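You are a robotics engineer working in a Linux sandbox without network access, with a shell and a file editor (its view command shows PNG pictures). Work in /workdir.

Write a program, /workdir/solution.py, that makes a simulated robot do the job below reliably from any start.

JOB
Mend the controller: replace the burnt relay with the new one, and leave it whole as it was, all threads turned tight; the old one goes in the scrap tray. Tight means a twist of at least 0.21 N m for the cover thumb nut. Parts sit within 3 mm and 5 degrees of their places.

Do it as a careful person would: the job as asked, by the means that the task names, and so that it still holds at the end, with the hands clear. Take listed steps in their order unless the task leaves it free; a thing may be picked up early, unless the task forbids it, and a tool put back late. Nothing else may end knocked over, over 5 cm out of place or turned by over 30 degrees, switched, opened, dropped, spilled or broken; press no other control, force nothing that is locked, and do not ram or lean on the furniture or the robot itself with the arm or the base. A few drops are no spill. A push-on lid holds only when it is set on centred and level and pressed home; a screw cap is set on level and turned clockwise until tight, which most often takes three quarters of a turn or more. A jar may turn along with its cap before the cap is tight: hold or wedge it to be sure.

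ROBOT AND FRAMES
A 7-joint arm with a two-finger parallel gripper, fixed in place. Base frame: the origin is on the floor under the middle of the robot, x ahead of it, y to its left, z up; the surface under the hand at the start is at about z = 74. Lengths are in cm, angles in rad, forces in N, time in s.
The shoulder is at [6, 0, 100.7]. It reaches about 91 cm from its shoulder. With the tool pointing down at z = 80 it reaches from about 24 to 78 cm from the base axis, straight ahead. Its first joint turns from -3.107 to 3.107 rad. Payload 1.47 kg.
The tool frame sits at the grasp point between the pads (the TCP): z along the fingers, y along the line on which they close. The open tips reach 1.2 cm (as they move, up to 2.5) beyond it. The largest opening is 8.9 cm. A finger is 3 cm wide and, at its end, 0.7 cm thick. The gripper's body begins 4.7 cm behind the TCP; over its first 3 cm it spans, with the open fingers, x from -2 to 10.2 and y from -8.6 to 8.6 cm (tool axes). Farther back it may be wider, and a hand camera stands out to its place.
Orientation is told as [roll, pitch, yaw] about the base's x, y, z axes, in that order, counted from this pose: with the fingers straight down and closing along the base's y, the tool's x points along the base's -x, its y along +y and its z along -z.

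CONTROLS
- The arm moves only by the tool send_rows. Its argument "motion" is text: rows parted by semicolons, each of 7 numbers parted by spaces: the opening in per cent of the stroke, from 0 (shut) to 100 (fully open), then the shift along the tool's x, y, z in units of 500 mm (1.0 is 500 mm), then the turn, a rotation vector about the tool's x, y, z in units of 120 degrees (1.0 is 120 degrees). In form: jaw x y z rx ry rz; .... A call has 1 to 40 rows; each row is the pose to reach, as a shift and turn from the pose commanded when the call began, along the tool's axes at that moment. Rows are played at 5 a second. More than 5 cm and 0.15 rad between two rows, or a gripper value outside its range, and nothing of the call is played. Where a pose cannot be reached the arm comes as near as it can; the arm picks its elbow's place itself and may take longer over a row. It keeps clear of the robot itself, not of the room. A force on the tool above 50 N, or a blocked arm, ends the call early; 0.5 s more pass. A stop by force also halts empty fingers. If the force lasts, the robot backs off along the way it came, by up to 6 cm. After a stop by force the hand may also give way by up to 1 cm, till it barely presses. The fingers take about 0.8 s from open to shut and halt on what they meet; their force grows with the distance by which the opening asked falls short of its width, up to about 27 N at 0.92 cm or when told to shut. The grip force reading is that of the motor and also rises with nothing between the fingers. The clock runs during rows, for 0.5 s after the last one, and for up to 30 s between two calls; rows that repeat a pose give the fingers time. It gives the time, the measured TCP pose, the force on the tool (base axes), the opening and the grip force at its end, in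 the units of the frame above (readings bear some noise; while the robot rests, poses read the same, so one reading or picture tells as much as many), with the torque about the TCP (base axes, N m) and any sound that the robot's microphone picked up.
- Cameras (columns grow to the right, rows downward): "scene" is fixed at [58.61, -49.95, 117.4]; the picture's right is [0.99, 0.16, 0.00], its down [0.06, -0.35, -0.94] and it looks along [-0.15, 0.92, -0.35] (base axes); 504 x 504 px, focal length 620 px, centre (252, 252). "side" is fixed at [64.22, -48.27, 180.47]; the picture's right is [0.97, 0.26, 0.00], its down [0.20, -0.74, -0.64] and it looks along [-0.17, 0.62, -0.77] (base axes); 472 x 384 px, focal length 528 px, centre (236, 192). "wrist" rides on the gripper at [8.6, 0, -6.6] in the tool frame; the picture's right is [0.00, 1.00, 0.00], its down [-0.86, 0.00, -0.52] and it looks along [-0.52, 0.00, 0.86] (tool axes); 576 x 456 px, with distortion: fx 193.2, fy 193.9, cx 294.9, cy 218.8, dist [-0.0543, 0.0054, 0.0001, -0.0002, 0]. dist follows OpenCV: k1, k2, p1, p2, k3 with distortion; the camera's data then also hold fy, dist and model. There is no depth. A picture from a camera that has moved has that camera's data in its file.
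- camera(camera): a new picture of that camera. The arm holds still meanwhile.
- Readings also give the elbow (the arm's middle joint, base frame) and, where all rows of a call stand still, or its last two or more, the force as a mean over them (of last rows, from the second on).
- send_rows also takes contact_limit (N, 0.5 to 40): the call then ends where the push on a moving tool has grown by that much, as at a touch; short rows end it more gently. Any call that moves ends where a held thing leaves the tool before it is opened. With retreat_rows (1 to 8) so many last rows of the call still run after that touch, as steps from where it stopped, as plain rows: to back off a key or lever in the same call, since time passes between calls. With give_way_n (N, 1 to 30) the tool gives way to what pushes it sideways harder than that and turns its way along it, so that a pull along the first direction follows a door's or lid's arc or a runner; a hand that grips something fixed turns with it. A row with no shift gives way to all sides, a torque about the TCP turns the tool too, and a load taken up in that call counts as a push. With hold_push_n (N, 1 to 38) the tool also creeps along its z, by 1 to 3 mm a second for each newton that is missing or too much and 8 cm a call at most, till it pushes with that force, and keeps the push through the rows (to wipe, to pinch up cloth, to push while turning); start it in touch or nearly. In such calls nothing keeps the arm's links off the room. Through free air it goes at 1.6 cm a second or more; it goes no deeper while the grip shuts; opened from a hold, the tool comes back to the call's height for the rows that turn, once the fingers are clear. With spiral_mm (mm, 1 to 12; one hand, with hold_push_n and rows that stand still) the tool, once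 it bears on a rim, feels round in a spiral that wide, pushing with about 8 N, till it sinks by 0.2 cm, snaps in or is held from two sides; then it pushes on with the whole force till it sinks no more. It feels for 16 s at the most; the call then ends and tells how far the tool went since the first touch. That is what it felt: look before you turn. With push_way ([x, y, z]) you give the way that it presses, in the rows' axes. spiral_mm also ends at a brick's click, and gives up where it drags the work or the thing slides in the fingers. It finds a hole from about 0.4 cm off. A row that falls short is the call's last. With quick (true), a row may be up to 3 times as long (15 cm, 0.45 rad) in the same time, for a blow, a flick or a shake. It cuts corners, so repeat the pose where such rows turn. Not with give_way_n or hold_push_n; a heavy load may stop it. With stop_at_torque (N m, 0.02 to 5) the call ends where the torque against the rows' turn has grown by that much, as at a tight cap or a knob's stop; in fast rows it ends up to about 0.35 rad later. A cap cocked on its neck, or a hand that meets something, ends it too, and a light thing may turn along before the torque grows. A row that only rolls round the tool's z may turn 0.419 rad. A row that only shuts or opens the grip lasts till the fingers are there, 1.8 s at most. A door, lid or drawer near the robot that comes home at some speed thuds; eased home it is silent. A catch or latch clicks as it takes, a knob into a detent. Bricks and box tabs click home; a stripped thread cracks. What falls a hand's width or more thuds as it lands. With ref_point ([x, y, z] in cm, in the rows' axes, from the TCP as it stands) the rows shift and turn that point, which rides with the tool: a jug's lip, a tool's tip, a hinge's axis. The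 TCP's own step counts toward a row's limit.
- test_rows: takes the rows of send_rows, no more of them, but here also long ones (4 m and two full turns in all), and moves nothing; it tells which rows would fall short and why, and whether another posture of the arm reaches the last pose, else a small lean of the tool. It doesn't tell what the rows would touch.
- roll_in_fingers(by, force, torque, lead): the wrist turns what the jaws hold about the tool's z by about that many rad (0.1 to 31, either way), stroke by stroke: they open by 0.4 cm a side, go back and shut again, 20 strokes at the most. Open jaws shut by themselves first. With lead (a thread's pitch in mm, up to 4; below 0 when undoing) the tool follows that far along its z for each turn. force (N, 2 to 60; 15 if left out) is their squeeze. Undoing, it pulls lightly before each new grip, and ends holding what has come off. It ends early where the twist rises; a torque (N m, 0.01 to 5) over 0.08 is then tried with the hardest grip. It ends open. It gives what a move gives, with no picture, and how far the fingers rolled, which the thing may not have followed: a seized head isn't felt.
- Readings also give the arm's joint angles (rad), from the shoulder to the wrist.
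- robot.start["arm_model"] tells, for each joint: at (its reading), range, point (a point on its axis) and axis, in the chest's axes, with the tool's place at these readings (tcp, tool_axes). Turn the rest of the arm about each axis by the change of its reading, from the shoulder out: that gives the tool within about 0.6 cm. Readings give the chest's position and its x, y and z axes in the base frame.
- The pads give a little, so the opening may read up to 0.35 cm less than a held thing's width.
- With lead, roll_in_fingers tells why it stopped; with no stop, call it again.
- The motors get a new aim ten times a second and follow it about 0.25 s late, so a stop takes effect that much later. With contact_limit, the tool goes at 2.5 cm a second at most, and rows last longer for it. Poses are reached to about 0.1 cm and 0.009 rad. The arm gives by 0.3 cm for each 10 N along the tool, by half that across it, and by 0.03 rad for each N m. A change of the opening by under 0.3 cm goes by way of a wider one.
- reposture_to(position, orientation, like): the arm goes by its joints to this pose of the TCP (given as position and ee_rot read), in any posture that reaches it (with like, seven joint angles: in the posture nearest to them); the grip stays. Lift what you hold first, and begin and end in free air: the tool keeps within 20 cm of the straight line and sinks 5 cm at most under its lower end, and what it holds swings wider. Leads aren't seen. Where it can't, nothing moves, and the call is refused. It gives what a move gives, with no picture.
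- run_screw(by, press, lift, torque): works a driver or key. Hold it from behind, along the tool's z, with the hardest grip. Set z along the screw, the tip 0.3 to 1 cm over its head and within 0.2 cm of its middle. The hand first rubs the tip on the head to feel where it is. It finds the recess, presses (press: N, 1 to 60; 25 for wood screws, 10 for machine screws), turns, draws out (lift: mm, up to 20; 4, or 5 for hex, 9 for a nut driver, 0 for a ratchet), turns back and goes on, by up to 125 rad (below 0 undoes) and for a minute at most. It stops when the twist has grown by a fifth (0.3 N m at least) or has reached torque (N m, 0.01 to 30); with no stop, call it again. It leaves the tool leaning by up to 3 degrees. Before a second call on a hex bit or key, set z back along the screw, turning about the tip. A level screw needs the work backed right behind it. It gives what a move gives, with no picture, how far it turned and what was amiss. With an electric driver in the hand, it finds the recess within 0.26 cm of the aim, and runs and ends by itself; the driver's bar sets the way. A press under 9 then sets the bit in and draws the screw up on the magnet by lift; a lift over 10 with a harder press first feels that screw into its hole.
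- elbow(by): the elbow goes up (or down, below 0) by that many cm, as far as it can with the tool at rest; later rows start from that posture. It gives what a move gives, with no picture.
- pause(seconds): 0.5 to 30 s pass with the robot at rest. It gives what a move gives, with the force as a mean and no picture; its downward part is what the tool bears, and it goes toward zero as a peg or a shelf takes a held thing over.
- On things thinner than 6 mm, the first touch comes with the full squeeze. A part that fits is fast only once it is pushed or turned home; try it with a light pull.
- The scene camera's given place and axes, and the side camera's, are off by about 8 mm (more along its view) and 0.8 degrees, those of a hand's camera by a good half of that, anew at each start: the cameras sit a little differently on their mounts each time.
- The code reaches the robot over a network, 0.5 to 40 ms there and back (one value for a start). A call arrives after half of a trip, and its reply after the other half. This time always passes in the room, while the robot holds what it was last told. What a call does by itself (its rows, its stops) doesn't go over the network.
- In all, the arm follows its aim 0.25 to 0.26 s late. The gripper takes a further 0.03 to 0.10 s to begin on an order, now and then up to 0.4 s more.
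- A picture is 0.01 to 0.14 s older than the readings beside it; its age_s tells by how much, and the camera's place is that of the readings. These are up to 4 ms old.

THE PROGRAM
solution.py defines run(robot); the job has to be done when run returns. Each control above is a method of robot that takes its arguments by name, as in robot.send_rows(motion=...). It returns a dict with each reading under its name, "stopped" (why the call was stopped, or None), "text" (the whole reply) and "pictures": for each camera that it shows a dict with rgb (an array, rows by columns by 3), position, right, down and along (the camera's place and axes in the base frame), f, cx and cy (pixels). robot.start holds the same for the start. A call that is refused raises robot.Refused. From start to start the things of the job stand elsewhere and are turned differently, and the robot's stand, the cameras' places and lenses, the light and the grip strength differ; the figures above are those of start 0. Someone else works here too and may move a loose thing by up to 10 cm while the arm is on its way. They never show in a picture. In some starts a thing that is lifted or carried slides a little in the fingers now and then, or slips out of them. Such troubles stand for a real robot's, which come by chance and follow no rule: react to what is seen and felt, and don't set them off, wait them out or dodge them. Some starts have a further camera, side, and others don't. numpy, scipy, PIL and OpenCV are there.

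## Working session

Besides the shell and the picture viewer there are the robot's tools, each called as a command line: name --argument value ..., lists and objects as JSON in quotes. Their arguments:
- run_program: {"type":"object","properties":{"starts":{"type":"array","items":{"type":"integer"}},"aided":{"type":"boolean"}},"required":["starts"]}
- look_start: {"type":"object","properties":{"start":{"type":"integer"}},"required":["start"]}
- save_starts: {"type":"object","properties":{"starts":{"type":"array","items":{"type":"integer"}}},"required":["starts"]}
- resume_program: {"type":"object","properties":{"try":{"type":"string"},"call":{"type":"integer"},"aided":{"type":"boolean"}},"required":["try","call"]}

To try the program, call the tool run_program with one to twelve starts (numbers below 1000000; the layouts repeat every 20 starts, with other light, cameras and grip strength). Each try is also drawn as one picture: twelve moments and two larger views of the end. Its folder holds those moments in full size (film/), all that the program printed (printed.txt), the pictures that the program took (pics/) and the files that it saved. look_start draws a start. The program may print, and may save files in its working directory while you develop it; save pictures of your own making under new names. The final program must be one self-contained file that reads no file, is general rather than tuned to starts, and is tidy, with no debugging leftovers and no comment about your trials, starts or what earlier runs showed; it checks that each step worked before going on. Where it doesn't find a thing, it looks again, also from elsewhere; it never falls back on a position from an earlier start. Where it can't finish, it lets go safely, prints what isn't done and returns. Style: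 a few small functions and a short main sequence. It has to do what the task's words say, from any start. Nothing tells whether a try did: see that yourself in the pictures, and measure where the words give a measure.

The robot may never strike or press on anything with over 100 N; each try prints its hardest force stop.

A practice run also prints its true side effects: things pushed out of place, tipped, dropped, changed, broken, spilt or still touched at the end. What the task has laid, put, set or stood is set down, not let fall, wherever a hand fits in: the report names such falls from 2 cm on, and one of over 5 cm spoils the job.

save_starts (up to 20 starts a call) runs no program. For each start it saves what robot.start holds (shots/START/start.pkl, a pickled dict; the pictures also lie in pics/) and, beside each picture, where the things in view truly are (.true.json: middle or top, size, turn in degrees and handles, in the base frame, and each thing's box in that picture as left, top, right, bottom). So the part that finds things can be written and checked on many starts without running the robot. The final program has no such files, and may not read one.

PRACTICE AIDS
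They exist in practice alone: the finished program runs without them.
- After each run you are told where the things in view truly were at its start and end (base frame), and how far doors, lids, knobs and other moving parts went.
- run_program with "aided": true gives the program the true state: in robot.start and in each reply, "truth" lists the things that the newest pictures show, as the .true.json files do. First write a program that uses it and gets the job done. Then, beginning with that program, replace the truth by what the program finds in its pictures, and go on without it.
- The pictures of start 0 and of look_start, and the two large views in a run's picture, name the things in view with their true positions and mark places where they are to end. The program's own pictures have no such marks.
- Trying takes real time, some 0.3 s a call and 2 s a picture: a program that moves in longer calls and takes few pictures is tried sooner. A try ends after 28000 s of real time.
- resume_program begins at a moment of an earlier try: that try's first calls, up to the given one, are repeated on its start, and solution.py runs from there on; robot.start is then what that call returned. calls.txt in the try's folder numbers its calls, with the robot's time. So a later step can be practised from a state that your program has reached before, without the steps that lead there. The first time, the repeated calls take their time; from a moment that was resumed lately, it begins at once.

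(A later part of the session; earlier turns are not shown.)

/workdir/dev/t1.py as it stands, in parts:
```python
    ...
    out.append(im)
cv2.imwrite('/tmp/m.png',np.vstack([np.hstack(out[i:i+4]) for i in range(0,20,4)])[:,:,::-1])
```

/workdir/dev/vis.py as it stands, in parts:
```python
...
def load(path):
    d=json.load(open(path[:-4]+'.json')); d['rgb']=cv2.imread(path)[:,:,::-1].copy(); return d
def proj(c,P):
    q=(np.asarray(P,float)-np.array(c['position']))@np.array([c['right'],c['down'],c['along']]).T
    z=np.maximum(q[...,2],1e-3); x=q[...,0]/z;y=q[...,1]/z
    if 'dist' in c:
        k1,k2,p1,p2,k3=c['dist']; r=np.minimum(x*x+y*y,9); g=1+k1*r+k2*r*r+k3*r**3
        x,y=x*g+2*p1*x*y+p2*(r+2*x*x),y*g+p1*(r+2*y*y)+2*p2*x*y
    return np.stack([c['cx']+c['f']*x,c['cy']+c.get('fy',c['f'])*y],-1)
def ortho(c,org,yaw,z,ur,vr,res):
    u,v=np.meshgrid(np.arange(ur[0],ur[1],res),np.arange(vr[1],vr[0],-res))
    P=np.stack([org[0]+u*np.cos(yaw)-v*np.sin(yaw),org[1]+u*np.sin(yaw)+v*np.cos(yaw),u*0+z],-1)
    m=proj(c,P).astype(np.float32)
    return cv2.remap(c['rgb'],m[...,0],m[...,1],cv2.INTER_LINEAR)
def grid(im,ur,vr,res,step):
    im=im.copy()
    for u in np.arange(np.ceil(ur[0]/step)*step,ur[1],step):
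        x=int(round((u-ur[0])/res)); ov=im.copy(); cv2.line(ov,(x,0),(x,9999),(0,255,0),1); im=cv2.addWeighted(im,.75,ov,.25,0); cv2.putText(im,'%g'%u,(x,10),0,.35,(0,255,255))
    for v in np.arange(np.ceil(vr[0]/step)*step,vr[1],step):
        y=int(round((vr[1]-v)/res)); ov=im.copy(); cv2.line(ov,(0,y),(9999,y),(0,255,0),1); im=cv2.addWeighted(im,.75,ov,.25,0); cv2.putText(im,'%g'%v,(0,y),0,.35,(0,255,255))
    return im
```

```bash
cd /workdir; cat > dev/inhand.py <<'E'
import pickle,sys,numpy as np
np.set_printoptions(precision=2,suppress=True)
names={'nut':'cover thumb nut','cover':'controller cover','bar':'keeper bar','burnt':'burnt relay','spare':'relay','relay':'relay'}
for s in sys.argv[1:]:
    L=pickle.load(open(f'runs/009_start{s}/log.pkl','rb')); print('==',s)
    for i,e in enumerate(L):
        k=e['tag'].split('_')
        if len(k)<2 or k[1] not in('held','grip','put','above','over','touch'): continue
        n=names[k[0].rstrip('2')]
        c=[t for t in e['truth'] if t['name']==n and 'centre' in t]
        if not c: print(i,e['tag'],'none'); continue
        t=min(c,key=lambda t:np.linalg.norm(t['centre']-e['p']))
        d=e['R'].T@(t['centre']-e['p']); ref={'cover thumb nut':1.95,'controller cover':1.7,'keeper bar':2.2}.get(n,2.5)
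        if abs(d[0])>.15 or abs(d[1])>.15 or abs(d[2]-ref)>.25 or t['tilt']>1: print(i,e['tag'],d,t['yaw'],t['tilt'],e['w'])
E
python3 dev/inhand.py 0 2 3 4 5 7 8 9 11 13 16 18
```

```text
== 0
== 2
21 bar_held [0.2  0.02 2.13] -45.0 0 2.18
22 bar_put [0.21 0.   2.12] -45.0 0 2.18
== 3
38 spare_above [ 0.2  -0.06  4.12] 135.0 3 3.4
39 relay_over [ 0.18 -0.08  4.21] 135.0 3 3.4
40 relay_touch [ 0.16 -0.04  4.21] 134.0 3 3.4
52 cover2_grip [ 4.56 -3.62  3.47] -44.0 0 0.0
53 cover2_held [ 4.49 -3.68 11.06] -44.0 0 0.0
54 cover_over [35.96 -5.17 11.66] -44.0 0 0.0
55 cover_touch [36.08 -5.06  8.81] -44.0 0 0.0
== 4
36 spare_grip [3.65 0.35 2.45] -158.0 0 0.0
== 5
54 cover2_held [ 0.09  0.18 11.18] -45.0 0 1.03
== 7
== 8
45 bar2_grip [0.2  0.02 2.18] -45.0 0 2.19
48 bar_touch [0.17 0.03 2.21] -45.0 0 2.19
62 nut2_over [-0.17 -0.03  1.96] -37.0 0 2.76
== 9
61 nut2_over [ 0.19 -0.    1.88] -61.0 0 2.74
== 11
== 13
20 bar_grip [0.16 0.01 2.05] -45.0 0 2.24
21 bar_held [ 0.18 -0.02  2.11] -45.0 0 2.24
60 nut2_held [-0.27 -0.04  1.82] -37.0 0 2.78
61 nut2_over [-0.22 -0.    1.77] -37.0 0 2.78
== 16
9 nut_held [0.15 0.03 2.1 ] -98.0 0 2.79
== 18
```

```bash
cd /workdir; tail -22 runs/009_start16/printed.txt | cut -c1-420; echo; tail -30 runs/009_start5/printed.txt | cut -c1-320
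```

```text
PIC 15 cover_held
[] t=188.0 p=[-28.81   0.02  86.81] e=[0.19 0.02 0.31] er=[-0.2   0.2   0.56] F=[1.0, 0.0, -3.4] M=[0.08, 0.12, -0.02] w=1.56 q=[ 0.54 -0.83] [] []
[] t=189.4 p=[-29.56   0.3   80.07] e=[0. 0. 0.] er=[0. 0. 0.] F=[-0.4, -0.9, -2.3] M=[0.07, -0.08, -0.02] w=1.56 q=[ 0.49 -0.75] [] ['stops so far: 1, the hardest at 50 N', 'stopped in row 3: the force on the tool passed its limit at 50 N (the ']
wall 322.9217848777771
Traceback (most recent call last):
  File "solution.py", line 114, in run
    try: job(a)
         ~~~^^^
  File "solution.py", line 130, in job
    a.go(P(0, 0, 86), step=.6); a.pic('cover_held'); a.go(P(-29, 0, 86.5)); put(a, P(-29, 0, 77), 4, 'cover')
                                                                            ~~~^^^^^^^^^^^^^^^^^^^^^^^^^^^^^^
  File "solution.py", line 83, in put
    a.go(p + [0, 0, 1.2]); a.go(p - [0, 0, .6], step=.3, contact_limit=3, tag='put'); a.pic(tag + '_put'); a.go(jaw=jaw); a.go(a.cp * [1, 1, 0] + [0, 0, 89]); a.pic(tag + '_parked')
    ~~~~^^^^^^^^^^^^^^^^^
  File "solution.py", line 53, in go
    if st and not kw: raise RuntimeError(st)
                      ^^^^^^^^^^^^^^^^^^^^^^
RuntimeError: stopped in row 3: the force on the tool passed its limit at 50 N (the readings are from after the stop); the commanded pose is now the measured one

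PIC 51 cover2_hover
   T controller cover [-29.06   0.07  75.3 ] -45.0 0 
[] t=278.5 p=[-28.98  -0.13  80.97] e=[ 0.08 -0.21 -0.03] er=[ 0.   -0.2   0.06] F=[0.2, 0.3, -0.9] M=[-0.01, 0.02, 0.0] w=3.96 q=[ 0.98 -0.49] [] []
PIC 52 cover2_near
   T controller cover [-29.06   0.07  75.3 ] -45.0 0 
[] t=280.9 p=[-29.02   0.24  77.07] e=[0.04 0.17 0.07] er=[-0.2  -0.2   0.16] F=[-0.2, -0.1, -0.5] M=[-0.01, -0.02, 0.02] w=3.96 q=[ 0.93 -0.48] ['controller c[ 0.05 -0.17  1.77]y0t0'] []
[] t=282.2 p=[-29.03   0.18  77.08] e=[0.04 0.11 0.08] er=[ 0.   -0.2   0.16] F=[-0.2, 0.3, 1.2] M=[0.0, 0.03, 0.02] w=1.59 q=[ 0.93 -0.48] ['controller c[-0.03 -0.04  1.78]y0t0'] ['mean force: [-0.14, -0.17, 0.03]']
PIC 53 cover2_grip
[] t=283.3 p=[-28.79  -0.06  86.48] e=[ 0.27 -0.13 -0.02] er=[-0.2  -0.3   0.16] F=[0.4, -1.0, 0.4] M=[-0.04, 0.03, 0.01] w=1.03 q=[ 1.05 -0.52] [] []
PIC 54 cover2_held
[] t=284.4 p=[-24.39   0.53  86.45] e=[0. 0. 0.] er=[0. 0. 0.] F=[1.3, 0.6, 0.4] M=[0.0, 0.13, 0.03] w=0.0 q=[ 1.07 -0.57] [] ['stopped in row 3: the held thing left the tool; the commanded pose is ']
DROPPED stopped in row 3: the held thing left the tool; the commanded pose is now the measured one
[] t=285.3 p=[-24.86   0.28  92.56] e=[-0.47 -0.25  0.11] er=[ 0.09  0.01 -1.1 ] F=[0.2, 0.2, -0.8] M=[0.01, -0.01, -0.04] w=5.95 q=[ 1.12 -0.62] [] []
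PIC 55 drop
PIC 56 drop
keeper bar [-0.07  0.07 80.7 ] -45.0 0
controller cover [-28.85   0.14  75.3 ] -45.0 0
relay [-6.22 -0.   77.8 ] -45.0 0
relay [ 0.   0.  77.8] 135.0 0
relay [ 6.22  0.   77.8 ] -45.0 0
cover thumb nut [-15.13 -13.44  74.7 ] -96.0 0
cover thumb nut [ -7.92 -13.44  74.7 ] -64.0 0
burnt relay [25.03  6.08 76.9 ] -45.0 0
scrap tray [24.96  6.01 74.4 ] -45.0 None
kiln controller [ 0.   0.  78.2] -45.0 0
leaflet [ 9.48 22.77 87.3 ] -46.0 0
[roll] t=286.8 p=[-24.78   0.34  92.56] e=[-0.39 -0.19  0.11] er=[ 0.31  0.01 -0.22] F=[0.6, 0.8, 0.6] M=[-0.03, 0.02, -0.01] w=5.95 q=[0.85 0.83] [] []
[] t=287.5 p=[-24.83   0.23  95.59] e=[-0.45 -0.3   0.14] er=[ 0.4  -0.   -0.52] F=[-0.4, 0.6, -0.3] M=[0.03, 0.0, 0.0] w=5.95 q=[0.87 0.8 ] [] []
PIC 57 drop
wall 453.4663174152374
```

View /workdir/runs/009_start16/film.png

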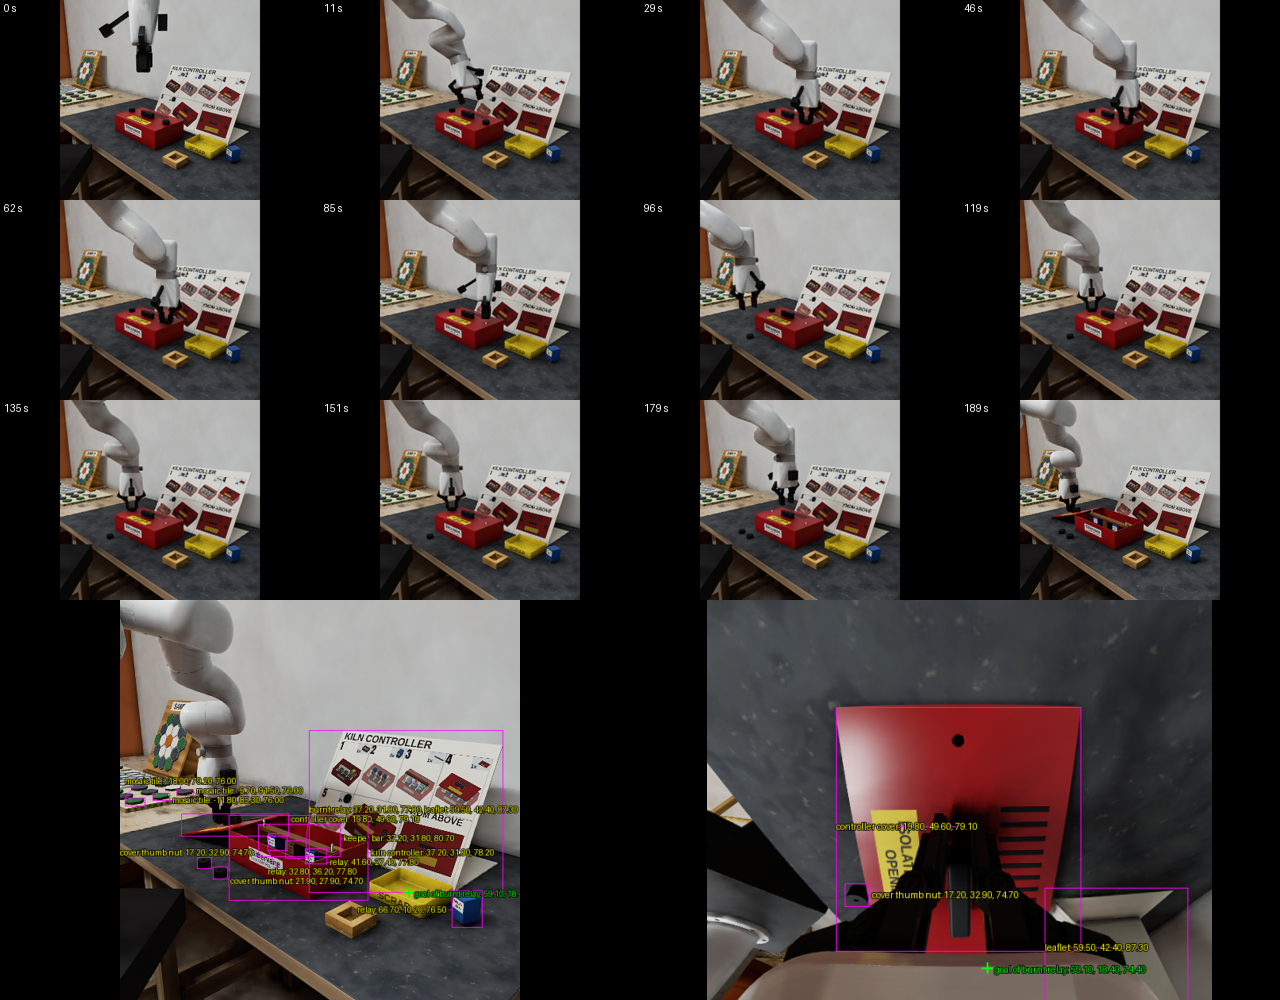

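```bash
cd /workdir; cat > dev/lg.py <<'E'
import pickle,cv2,numpy as np,glob
def load(run):
    L=pickle.load(open(glob.glob(f'/workdir/runs/{run}/log.pkl')[0],'rb'))
    for e in L: e['rgb']=cv2.imdecode(e['png'],1)
    return L
def sheet(ims,cols,scale=1,out='/tmp/m.png',labels=None):
    o=[]
    for k,i in enumerate(ims):
        if i.ndim==2: i=np.dstack([i]*3)
        i=cv2.resize(np.ascontiguousarray(np.clip(i,0,255).astype(np.uint8)[:,:,::-1]),None,fx=scale,fy=scale,interpolation=cv2.INTER_CUBIC if scale>1 else cv2.INTER_AREA)
        if labels: cv2.putText(i,str(labels[k]),(3,14),0,.5,(0,255,0),1)
        o.append(i)
    h=max(i.shape[0] for i in o);w=max(i.shape[1] for i in o)
    o=[np.pad(i,((0,h-i.shape[0]),(0,w-i.shape[1]),(0,0))) for i in o]
    while len(o)%cols:o.append(o[0]*0)
    cv2.imwrite(out,np.vstack([np.hstack(o[k:k+cols]) for k in range(0,len(o),cols)]))
E
cd dev; python3 -c "
from lg import *
L=load('009_start7')
print([(i,e['tag']) for i,e in enumerate(L)])
idx=[0,1,2,3,4,5,7,12,15,17,18,21,24,25,28,29,32,33,34,38]
sheet([L[i]['rgb'] for i in idx],4,.8,labels=[f'{i} '+L[i]['tag'] for i in idx])
"
```

```text
[(0, 'survey'), (1, 'survey'), (2, 'survey'), (3, 'survey'), (4, 'nut_hover'), (5, 'nut_held'), (6, 'nut_put'), (7, 'nut_parked'), (8, 'nut_hover'), (9, 'nut_held'), (10, 'nut_put'), (11, 'nut_parked'), (12, 'cover_hover'), (13, 'cover_near'), (14, 'cover_grip'), (15, 'cover_held'), (16, 'cover_put'), (17, 'cover_parked'), (18, 'bar_hover'), (19, 'bar_near'), (20, 'bar_grip'), (21, 'bar_held'), (22, 'bar_put'), (23, 'bar_parked'), (24, 'open'), (25, 'burnt_hover'), (26, 'burnt_near'), (27, 'burnt_grip'), (28, 'burnt_held'), (29, 'tray'), (30, 'burnt_put'), (31, 'burnt_parked'), (32, 'spare_wide'), (33, 'spare_hover'), (34, 'spare_hover'),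 (35, 'spare_near'), (36, 'spare_grip'), (37, 'spare_held'), (38, 'spare_above'), (39, 'relay_over'), (40, 'relay_touch'), (41, 'relay_spiral'), (42, 'relay_in'), (43, 'bar2_hover'), (44, 'bar2_near'), (45, 'bar2_grip'), (46, 'bar2_held'), (47, 'bar_over'), (48, 'bar_touch'), (49, 'bar_in'), (50, 'cover2_hover'), (51, 'cover2_near'), (52, 'cover2_grip'), (53, 'cover2_held'), (54, 'cover_over'), (55, 'cover_touch'), (56, 'cover_spiral'), (57, 'cover_in'), (58, 'nut2_hover'), (59, 'nut2_near'), (60, 'nut2_held'), (61, 'nut2_over'), (62, 'nut2_first'), (63, 'nut_on'), (64, 'nut2_hover'), (65, 'nut2_near'), (66, 'nut2_held'), (67, 'nut2_over'), (68, 'nut2_first'), (69, 'nut_on')]
```

View /tmp/m.png

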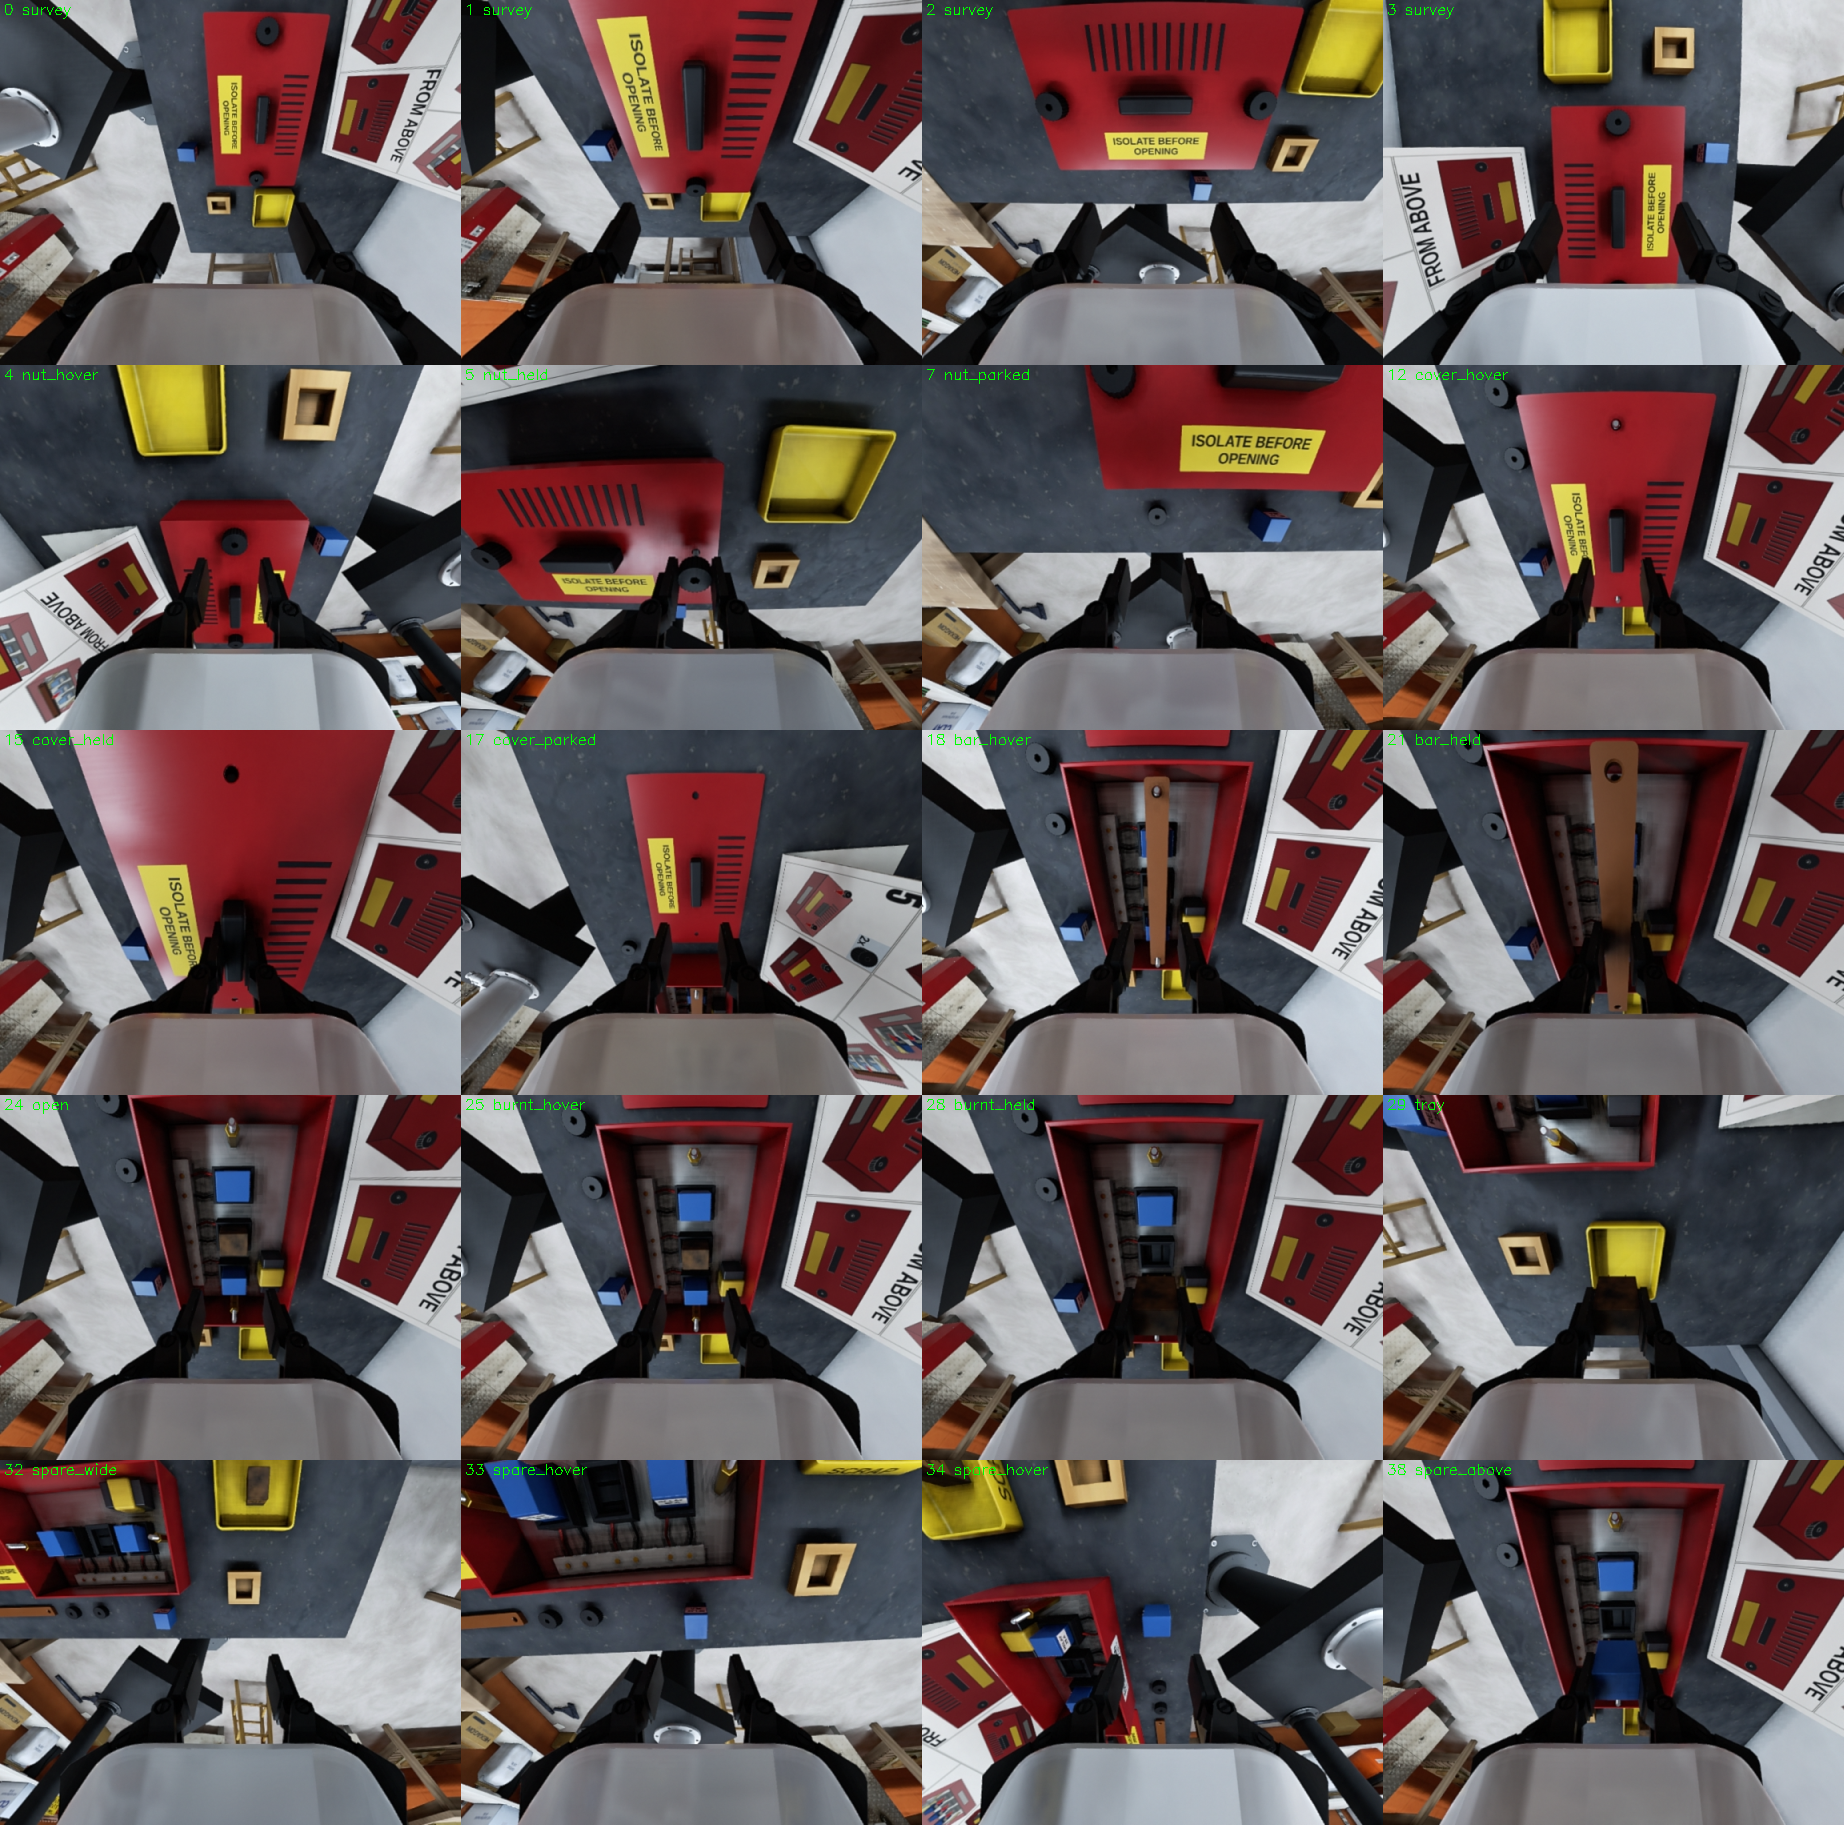

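```bash
cd /workdir/dev; python3 -c "
from lg import *
from vis import proj
ims=[];lab=[]
for s in [0,2,3,4,5,7,8,9,11,13,16,18]:
    L=load(f'009_start{s}')
    for tag in ['nut_parked','nut2_hover','nut2_near','nut2_held']:
        c=[e for e in L if e['tag']==tag]
        if not c: continue
        e=c[0]
        n=[t for t in e['truth'] if t['name']=='cover thumb nut']
        t=min(n,key=lambda t:np.linalg.norm(np.array(t['centre'])-e['p']))
        u,v=proj(e,t['centre']).astype(int)
        ims.append(e['rgb'][v-35:v+35,u-35:u+35].astype(float)*1.5); lab.append(f'{s} {tag}')
sheet(ims,8,3,labels=lab)
"
```

```text
(no output)
```

View /tmp/m.png

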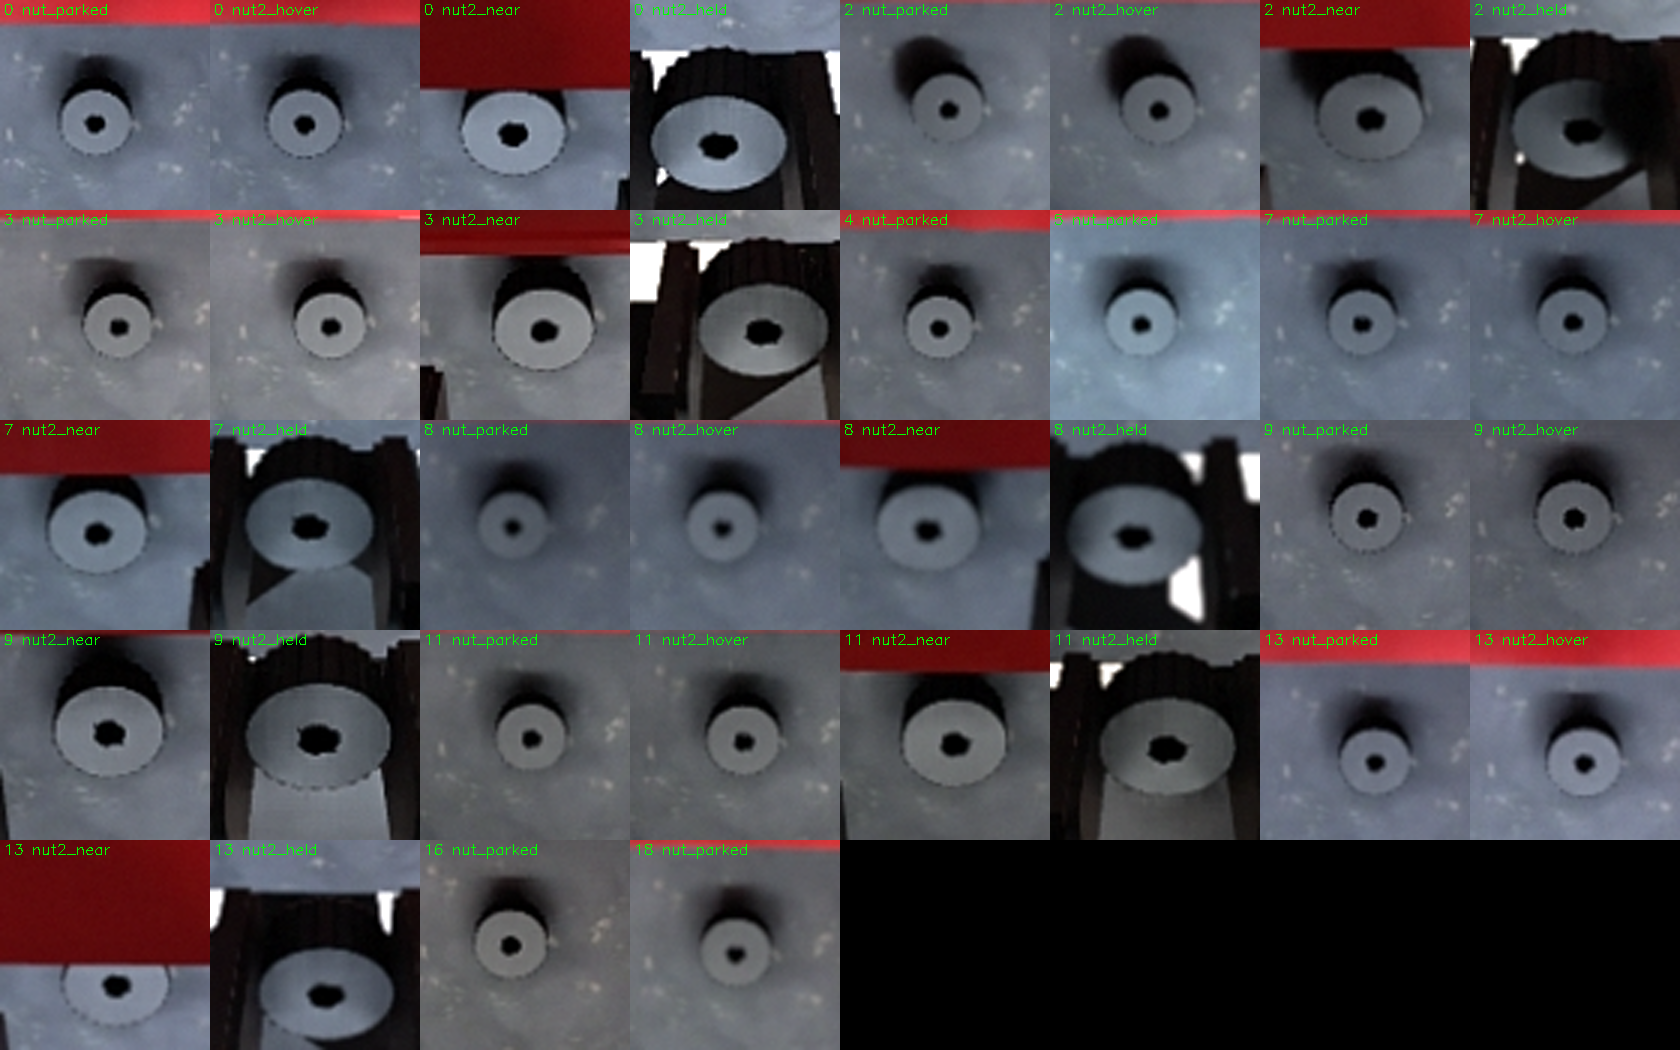

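```bash
cd /workdir/dev; python3 -c "
from lg import *
from vis import proj
ims=[];lab=[]
for s in [18,0,3,8,9,13]:
    L=load(f'009_start{s}')
    for e in L:
        if e['tag'] not in ['spare_wide','spare_hover','spare_near','spare_grip','spare_held','spare_above','burnt_held']: continue
        n=[t for t in e['truth'] if t['name']==('relay' if e['tag'][0]=='s' else 'burnt relay')]
        t=min(n,key=lambda t:np.linalg.norm(np.array(t['centre'])-e['p'])-(t['centre'][2]<77)*20)
        u,v=proj(e,t['centre']).astype(int)
        ims.append(e['rgb'][max(v-45,0):v+45,u-45:u+45].astype(float)*1.2); lab.append(f'{s} '+e['tag'])
    while len(ims)%8: ims.append(ims[-1]*0); lab.append('')
sheet(ims,8,2.5,labels=lab)
"
```

```text
(no output)
```

View /tmp/m.png

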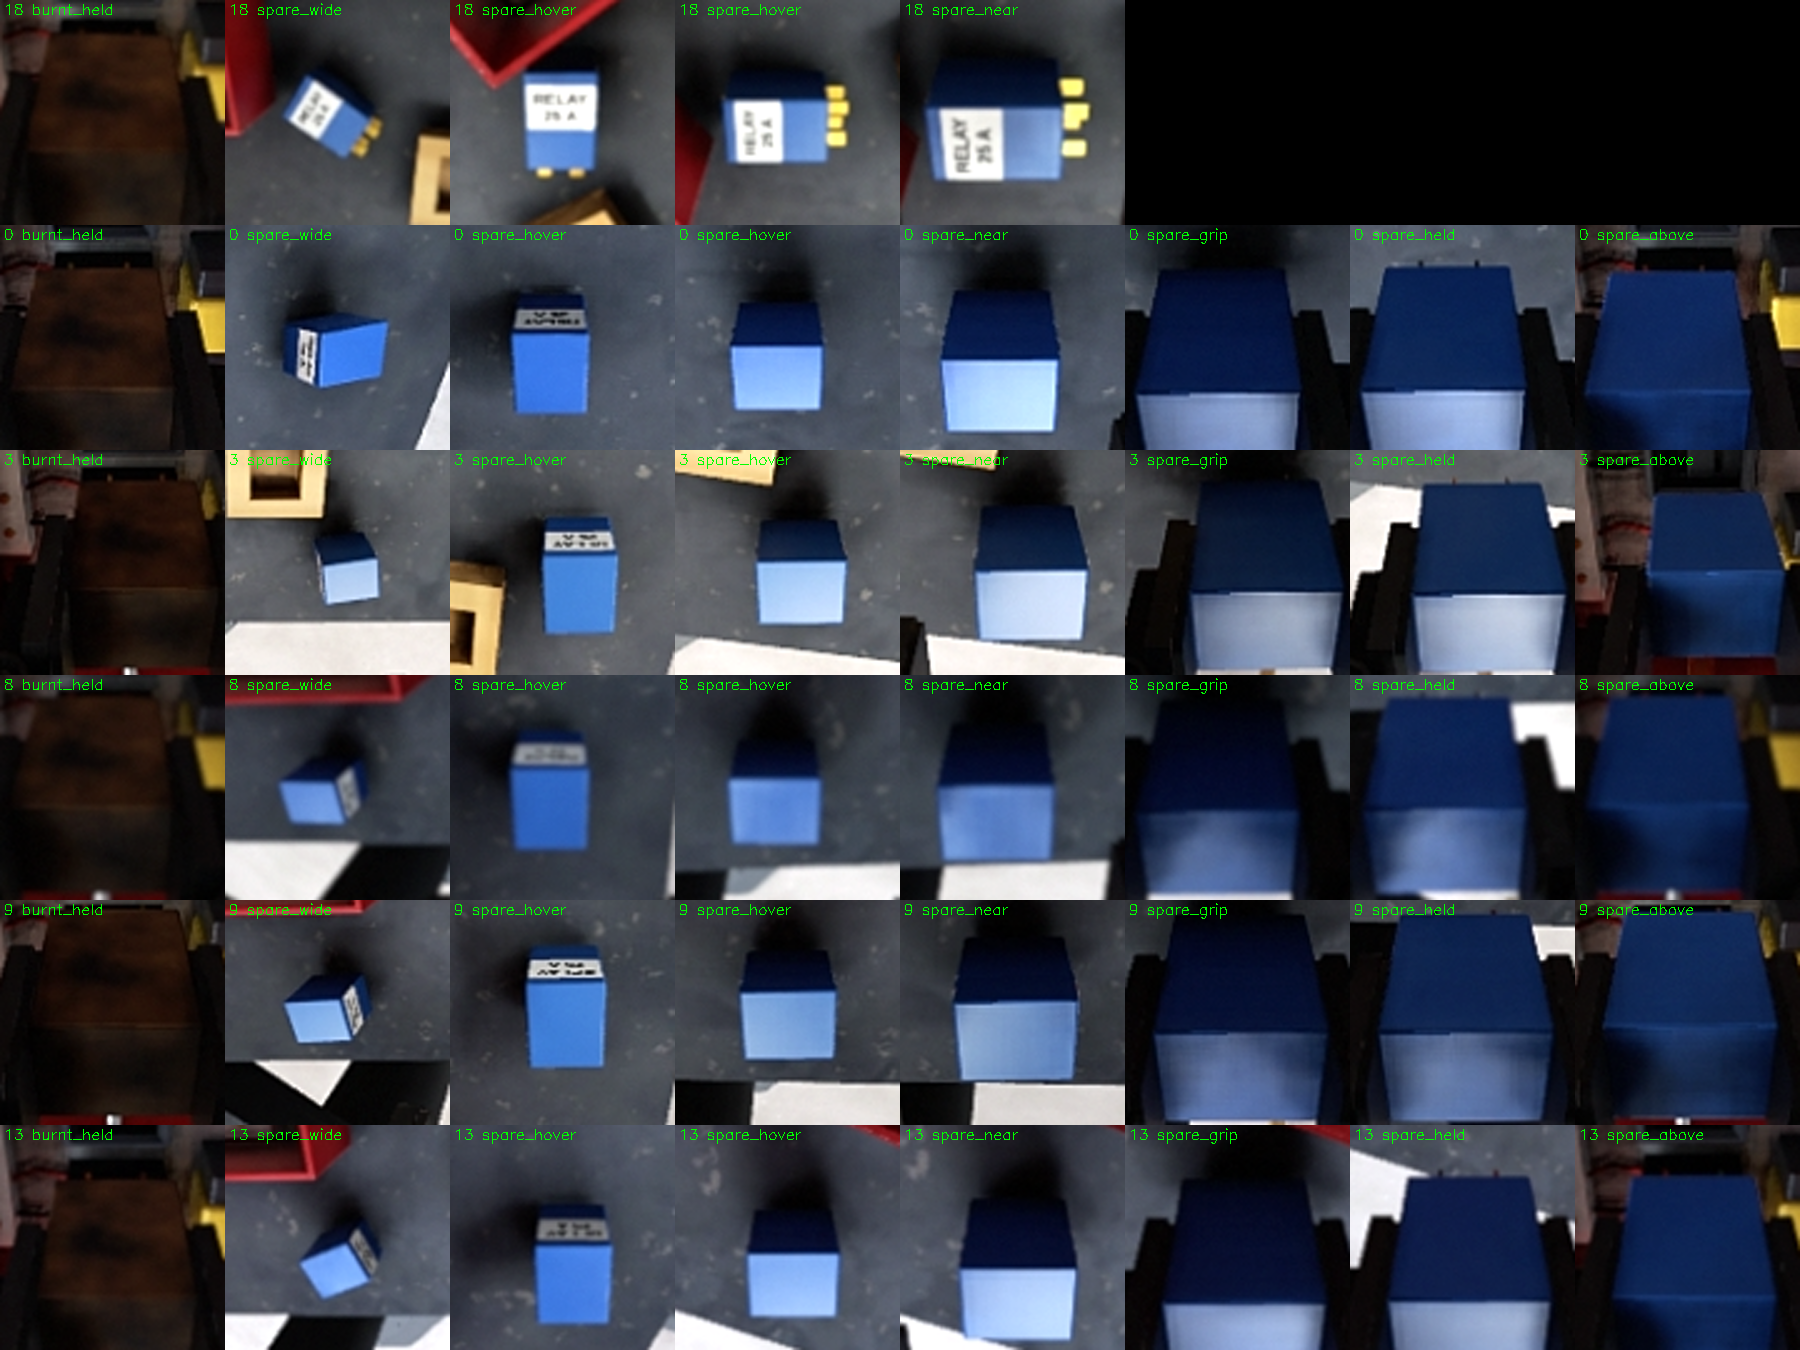

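```bash
cd /workdir; grep -h "roll_in" runs/00[2-8]*/printed.txt | cut -c1-520 | head -24; grep -h "roll_in" runs/00[2-6]*/calls.txt | head -20; ls runs/009_start3
```

```text
[roll_in_fingers] t=83.1 p=[36.62, 46.52, 84.71] r=[0.0, -0.005, 1.136] F=[-0.1, -1.1, -0.7] M=[-0.02, -0.03, 0.03] w=4.24 g=0.0 q=[0.269, 0.585, 0.838, 1.822, -0.522, 0.965, -2.95] stop=None
[roll_in_fingers] t=153.7 p=[36.62, 46.51, 85.07] r=[-0.005, 0.005, 1.142] F=[-0.6, 0.0, -0.5] M=[0.0, -0.01, -0.01] w=4.14 g=0.0 q=[0.216, 0.625, 0.918, 1.805, -0.586, 1.014, -2.911] stop=None
[roll_in_fingers] t=183.7 p=[36.64, 46.58, 85.64] r=[-0.005, 0.0, 1.143] F=[-0.7, 0.1, -0.1] M=[0.01, 0.0, 0.01] w=2.72 g=26.8 q=[0.206, 0.62, 0.934, 1.803, -0.586, 1.021, -2.913] stop=it has come off its thread and is still held
[roll_in_fingers] t=198.1 p=[38.19, 33.36, 87.99] r=[-0.024, 0.007, 1.614] F=[-0.9, 0.0, 1.2] M=[-0.03, 0.0, 0.01] w=0.0 g=21.6 q=[-0.382, 1.674, 1.941, 2.087, -1.501, 1.953, -3.063] stop=the jaws are shut, and hold nothing
[roll_in_fingers] t=269.3 p=[10.798 -0.049 84.47 ] r=[0.007, -0.002, 0.775] F=[0.3, 0.4, -0.1] M=[-0.03, 0.03, 0.0] w=4.24 g=0.1 q=[-0.154, 0.604, 0.874, 1.827, -0.546, 0.972, -2.964] stop=
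[roll_in_fingers] t=342.1 p=[10.79   0.014 84.77 ] r=[-0.004, 0.01, 0.784] F=[-0.2, 0.8, -0.5] M=[-0.01, 0.0, 0.03] w=4.13 g=0.1 q=[-0.11, 0.585, 0.831, 1.812, -0.518, 0.986, -2.986] stop=
[roll_in_fingers] t=372.1 p=[10.776 -0.014 85.4  ] r=[-0.009, 0.011, 0.782] F=[-0.3, -0.4, -0.8] M=[-0.03, -0.03, 0.02] w=2.71 g=26.9 q=[-0.103, 0.567, 0.824, 1.812, -0.503, 0.995, -2.991] stop=it has come off its thread and is still held
[roll_in_fingers] t=180.8 p=[-10.762  -0.283  84.56 ] r=[0.01, 0.038, -1.927] F=[-0.4, -0.1, -0.3] M=[0.03, 0.03, 0.02] w=4.24 g=0.1 q=[ 0.58  0.45 -0.08] ['mean force: [0.04, -0.12, 0.02]', 'fingers rolled: 0.471', 'strokes: 2', 'stopped: the twist at the wrist rose to the torque asked for']
[roll_in_fingers] t=175.3 p=[-10.86   0.06  84.33] r=[0.0, 0.009, -2.957] F=[-0.4, 0.8, 1.1] M=[0.01, -0.01, -0.04] w=4.1 g=0.1 q=[0.15 0.16 0.12] ['mean force: [-0.11, 0.14, -0.18]', 'fingers rolled: 0.017', 'strokes: 2', 'stopped: the twist at the wrist rose to the torque asked for']
[roll_in_fingers] t=161.3 p=[-10.783  -0.078  84.35 ] r=[0.004, 0.003, -2.283] F=[1.0, 0.8, 0.2] M=[0.02, 0.02, 0.01] w=4.16 g=0.0 q=[0.64 0.29 0.15] ['mean force: [0.19, 0.17, 0.1]', 'fingers rolled: 0.017', 'strokes: 2', 'stopped: the twist at the wrist rose to the torque asked for']
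[roll_in_fingers] t=174.6 p=[-10.805  -0.028  84.42 ] r=[-0.003, 0.007, -2.159] F=[-0.1, 1.2, 0.2] M=[-0.04, 0.03, 0.03] w=4.13 g=0.0 q=[0.82 0.3  0.19] ['mean force: [-0.02, 0.05, 0.1]', 'fingers rolled: 0.017', 'strokes: 2', 'stopped: the twist at the wrist rose to the torque asked for']
19 83.1 s roll_in_fingers
19 82.0 s roll_in_fingers
20 153.7 s roll_in_fingers
22 183.7 s roll_in_fingers
19 82.0 s roll_in_fingers
20 153.7 s roll_in_fingers
22 183.6 s roll_in_fingers
35 198.1 s roll_in_fingers
19 82.0 s roll_in_fingers
20 153.7 s roll_in_fingers
22 183.6 s roll_in_fingers
36 269.3 s roll_in_fingers
37 342.1 s roll_in_fingers
38 372.1 s roll_in_fingers
19 82.0 s roll_in_fingers
20 153.7 s roll_in_fingers
22 183.6 s roll_in_fingers
36 269.4 s roll_in_fingers
37 341.2 s roll_in_fingers
38 371.1 s roll_in_fingers
calls.txt
film
film.png
log.pkl
pics
printed.txt
solution.py
```

```bash
cd /workdir; python3 - <<'E'
import pickle,numpy as np,re
np.set_printoptions(precision=2,suppress=True)
for s in range(20):
    d=pickle.load(open(f'shots/{s}/start.pkl','rb'))
    print(s,np.array(d['joint angles']),d['elbow'],d['position'],d['chest position'],list(d['pictures']))
print(d.keys()); print(d['arm_model'])
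q=[float(m.group(1)) for m in re.finditer(r'q=\[\s*(-?[\d.]+)',open('runs/009_start9/printed.txt').read())]
print(q[::6])
E
```

```text
0 [ 1.28 -0.4   0.02  2.15  0.01  1.39 -1.84] [3.97, -6.17, 129.7] [15.58, 34.85, 106.35] [0.01, -0.01, 100.69] ['scene', 'wrist', 'side']
1 [ 1.43 -0.25  0.    2.15  0.    1.23 -1.71] [5.83, -1.89, 130.35] [11.72, 40.0, 101.69] [0.01, 0.01, 100.7] ['scene', 'wrist', 'side']
2 [ 1.03 -0.48 -0.01  2.32 -0.    1.3  -2.12] [1.5, -7.75, 128.99] [23.75, 28.7, 102.79] [0.01, 0.0, 100.71] ['scene', 'wrist', 'side']
3 [ 0.76 -0.14  0.    1.81  0.    1.48 -2.38] [6.66, 0.74, 130.5] [37.53, 29.84, 110.29] [0.01, 0.0, 100.7] ['scene', 'wrist', 'side']
4 [ 1.36 -0.79 -0.74  2.11 -0.5   1.66 -2.41] [5.53, -18.21, 124.19] [38.66, 6.34, 109.21] [0.01, 0.02, 100.69] ['scene', 'wrist', 'side']
5 [ 0.8  -0.33 -0.11  2.   -0.04  1.47 -2.44] [3.61, -3.56, 130.05] [35.85, 23.59, 109.74] [-0.01, 0.03, 100.71] ['scene', 'wrist', 'side']
6 [ 0.61 -0.09  0.    1.92  0.    1.31 -2.53] [8.25, 1.68, 130.21] [43.12, 26.0, 104.36] [0.02, 0.01, 100.69] ['scene', 'wrist', 'side']
7 [ 1.25 -0.05  0.06  1.86  0.    1.33 -1.84] [7.04, 3.74, 130.26] [18.29, 44.73, 105.04] [-0.0, -0.0, 100.7] ['scene', 'wrist', 'side']
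8 [ 1.36 -0.2   0.    1.91  0.    1.43 -1.78] [5.85, -0.85, 130.14] [14.93, 40.88, 108.73] [0.02, -0.01, 100.72] ['scene', 'wrist', 'side']
9 [ 0.92 -0.33 -0.65  2.12 -0.2   1.29 -2.78] [5.46, -6.41, 129.55] [45.69, 7.3, 102.78] [0.0, 0.01, 100.68] ['scene', 'wrist', 'side']
10 [ 1.37 -0.79 -0.74  2.06 -0.51  1.7  -2.41] [5.77, -18.62, 124.11] [38.74, 5.68, 110.5] [0.01, 0.01, 100.71] ['scene', 'wrist', 'side']
11 [ 0.59 -0.11 -0.01  1.76 -0.    1.49 -2.56] [7.82, 1.09, 130.39] [43.2, 24.37, 110.57] [-0.0, 0.02, 100.71] ['scene', 'wrist', 'side']
12 [ 0.61  0.03  0.08  1.88 -0.    1.23 -2.45] [10.58, 3.79, 129.77] [43.66, 30.74, 100.86] [-0.0, 0.03, 100.7] ['scene', 'wrist', 'side']
13 [ 1.46 -0.71 -0.78  2.03 -0.48  1.65 -2.37] [7.88, -16.52, 125.24] [39.85, 9.77, 110.2] [0.01, -0.02, 100.71] ['scene', 'wrist', 'side']
14 [ 1.18 -0.04  0.01  1.81  0.    1.37 -1.96] [7.37, 3.89, 130.3] [23.7, 43.32, 106.25] [-0.0, -0.0, 100.7] ['scene', 'wrist', 'side']
15 [ 1.41 -0.69 -0.96  1.92 -0.55  1.65 -2.61] [7.5, -16.95, 125.27] [45.21, 0.68, 109.79] [0.0, -0.0, 100.7] ['scene', 'wrist', 'side']
16 [ 1.44 -1.02 -0.83  2.16 -0.69  1.76 -2.38] [6.48, -23.62, 119.17] [39.18, 0.64, 106.67] [0.01, 0.0, 100.69] ['scene', 'wrist', 'side']
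17 [ 0.76  0.04  0.03  1.75 -0.    1.36 -2.36] [10.39, 4.28, 129.84] [40.7, 34.54, 105.57] [0.0, 0.0, 100.7] ['scene', 'wrist', 'side']
18 [ 0.78  0.05  0.02  1.61 -0.    1.48 -2.33] [10.6, 5.02, 129.55] [39.95, 35.41, 109.64] [-0.01, 0.01, 100.71] ['scene', 'wrist', 'side']
19 [ 1.65 -0.69 -1.3   1.98 -0.67  1.42 -2.6 ] [12.36, -16.99, 124.18] [51.19, 0.41, 100.47] [0.01, -0.0, 100.72] ['scene', 'wrist', 'side']
dict_keys(['stopped', 'text', 't', 'position', 'ee_rot', 'ft_force', 'moment', 'gripper_width', 'finger_force', 'joint angles', 'elbow', 'chest position', 'chest axes', 'pictures', 'arm_model'])
{'at': [1.64567, -0.68958, -1.29922, 1.97589, -0.66846, 1.42367, -2.6049], 'range': [[-3.05433, 3.05433], [-2.02458, 2.05949], [-3.05433, 3.05433], [-0.05236, 3.15905], [-3.05433, 3.05433], [-1.65806, 3.10669], [-3.05433, 3.05433]], 'point': [[6.0, 0.0, 0.0], [6.0, 0.0, 0.0], [7.39, -18.59, 22.61], [12.36, -17.13, 23.5], [44.69, -3.47, 24.47], [44.69, -3.47, 24.47], [51.22, 0.41, 14.77]], 'axis': [[0.0, 0.0, 1.0], [-0.9972, -0.0748, 0.0], [0.0476, -0.6344, 0.7715], [-0.323, 0.7211, 0.6129], [0.8499, 0.5059, -0.1473], [-0.5115, 0.8593, -0.0001], [-0.0005, -0.0005, -1.0]], 'slides': [False, False, False, False, False, False, False], 'tcp': [51.21, 0.41, -0.21], 'tool_axes': [[-1.0, -0.0002, 0.0005], [-0.0002, 1.0, -0.0005], [-0.0005, -0.0005, -1.0]]}
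[-0.64, -0.16, 0.02, 0.38, 0.4, 0.37, 0.29, 0.78, 0.98, 0.93, 0.96, 1.6, 1.33, 1.56, 1.2, 1.61, 1.72, 1.68, 1.51, 2.08, 2.01, 1.46, 1.33, 1.56, 1.19, 1.54, 1.98, 1.59, 1.56, 1.55, 1.53, 1.4, 2.0, 1.62]
```

```bash
cd /workdir/dev; python3 -c "
from lg import *
from vis import *
L=load('009_start0')
e=L[2]; t=[t for t in e['truth'] if t['name']=='controller cover'][0]
a=grid(ortho(e,t['centre'],np.radians(t['yaw']),81.7,(-15,15),(-10,10),.02),(-15,15),(-10,10),.02,1)
sheet([a],1,1)
print({k:v for k,v in e.items() if k not in('png','rgb','truth')})
print(e['R'].T@(np.array(e['position'])-e['p']), e['R'].T@np.array([e['right'],e['down'],e['along']]).T)
"
```

```text
Traceback (most recent call last):
  File "<string>", line 4, in <module>
    L=load('009_start0')
  File "/workdir/dev/vis.py", line 3, in load
    d=json.load(open(path[:-4]+'.json')); d['rgb']=cv2.imread(path)[:,:,::-1].copy(); return d
                ~~~~^^^^^^^^^^^^^^^^^^^
FileNotFoundError: [Errno 2] No such file or directory: '009_st.json'
```

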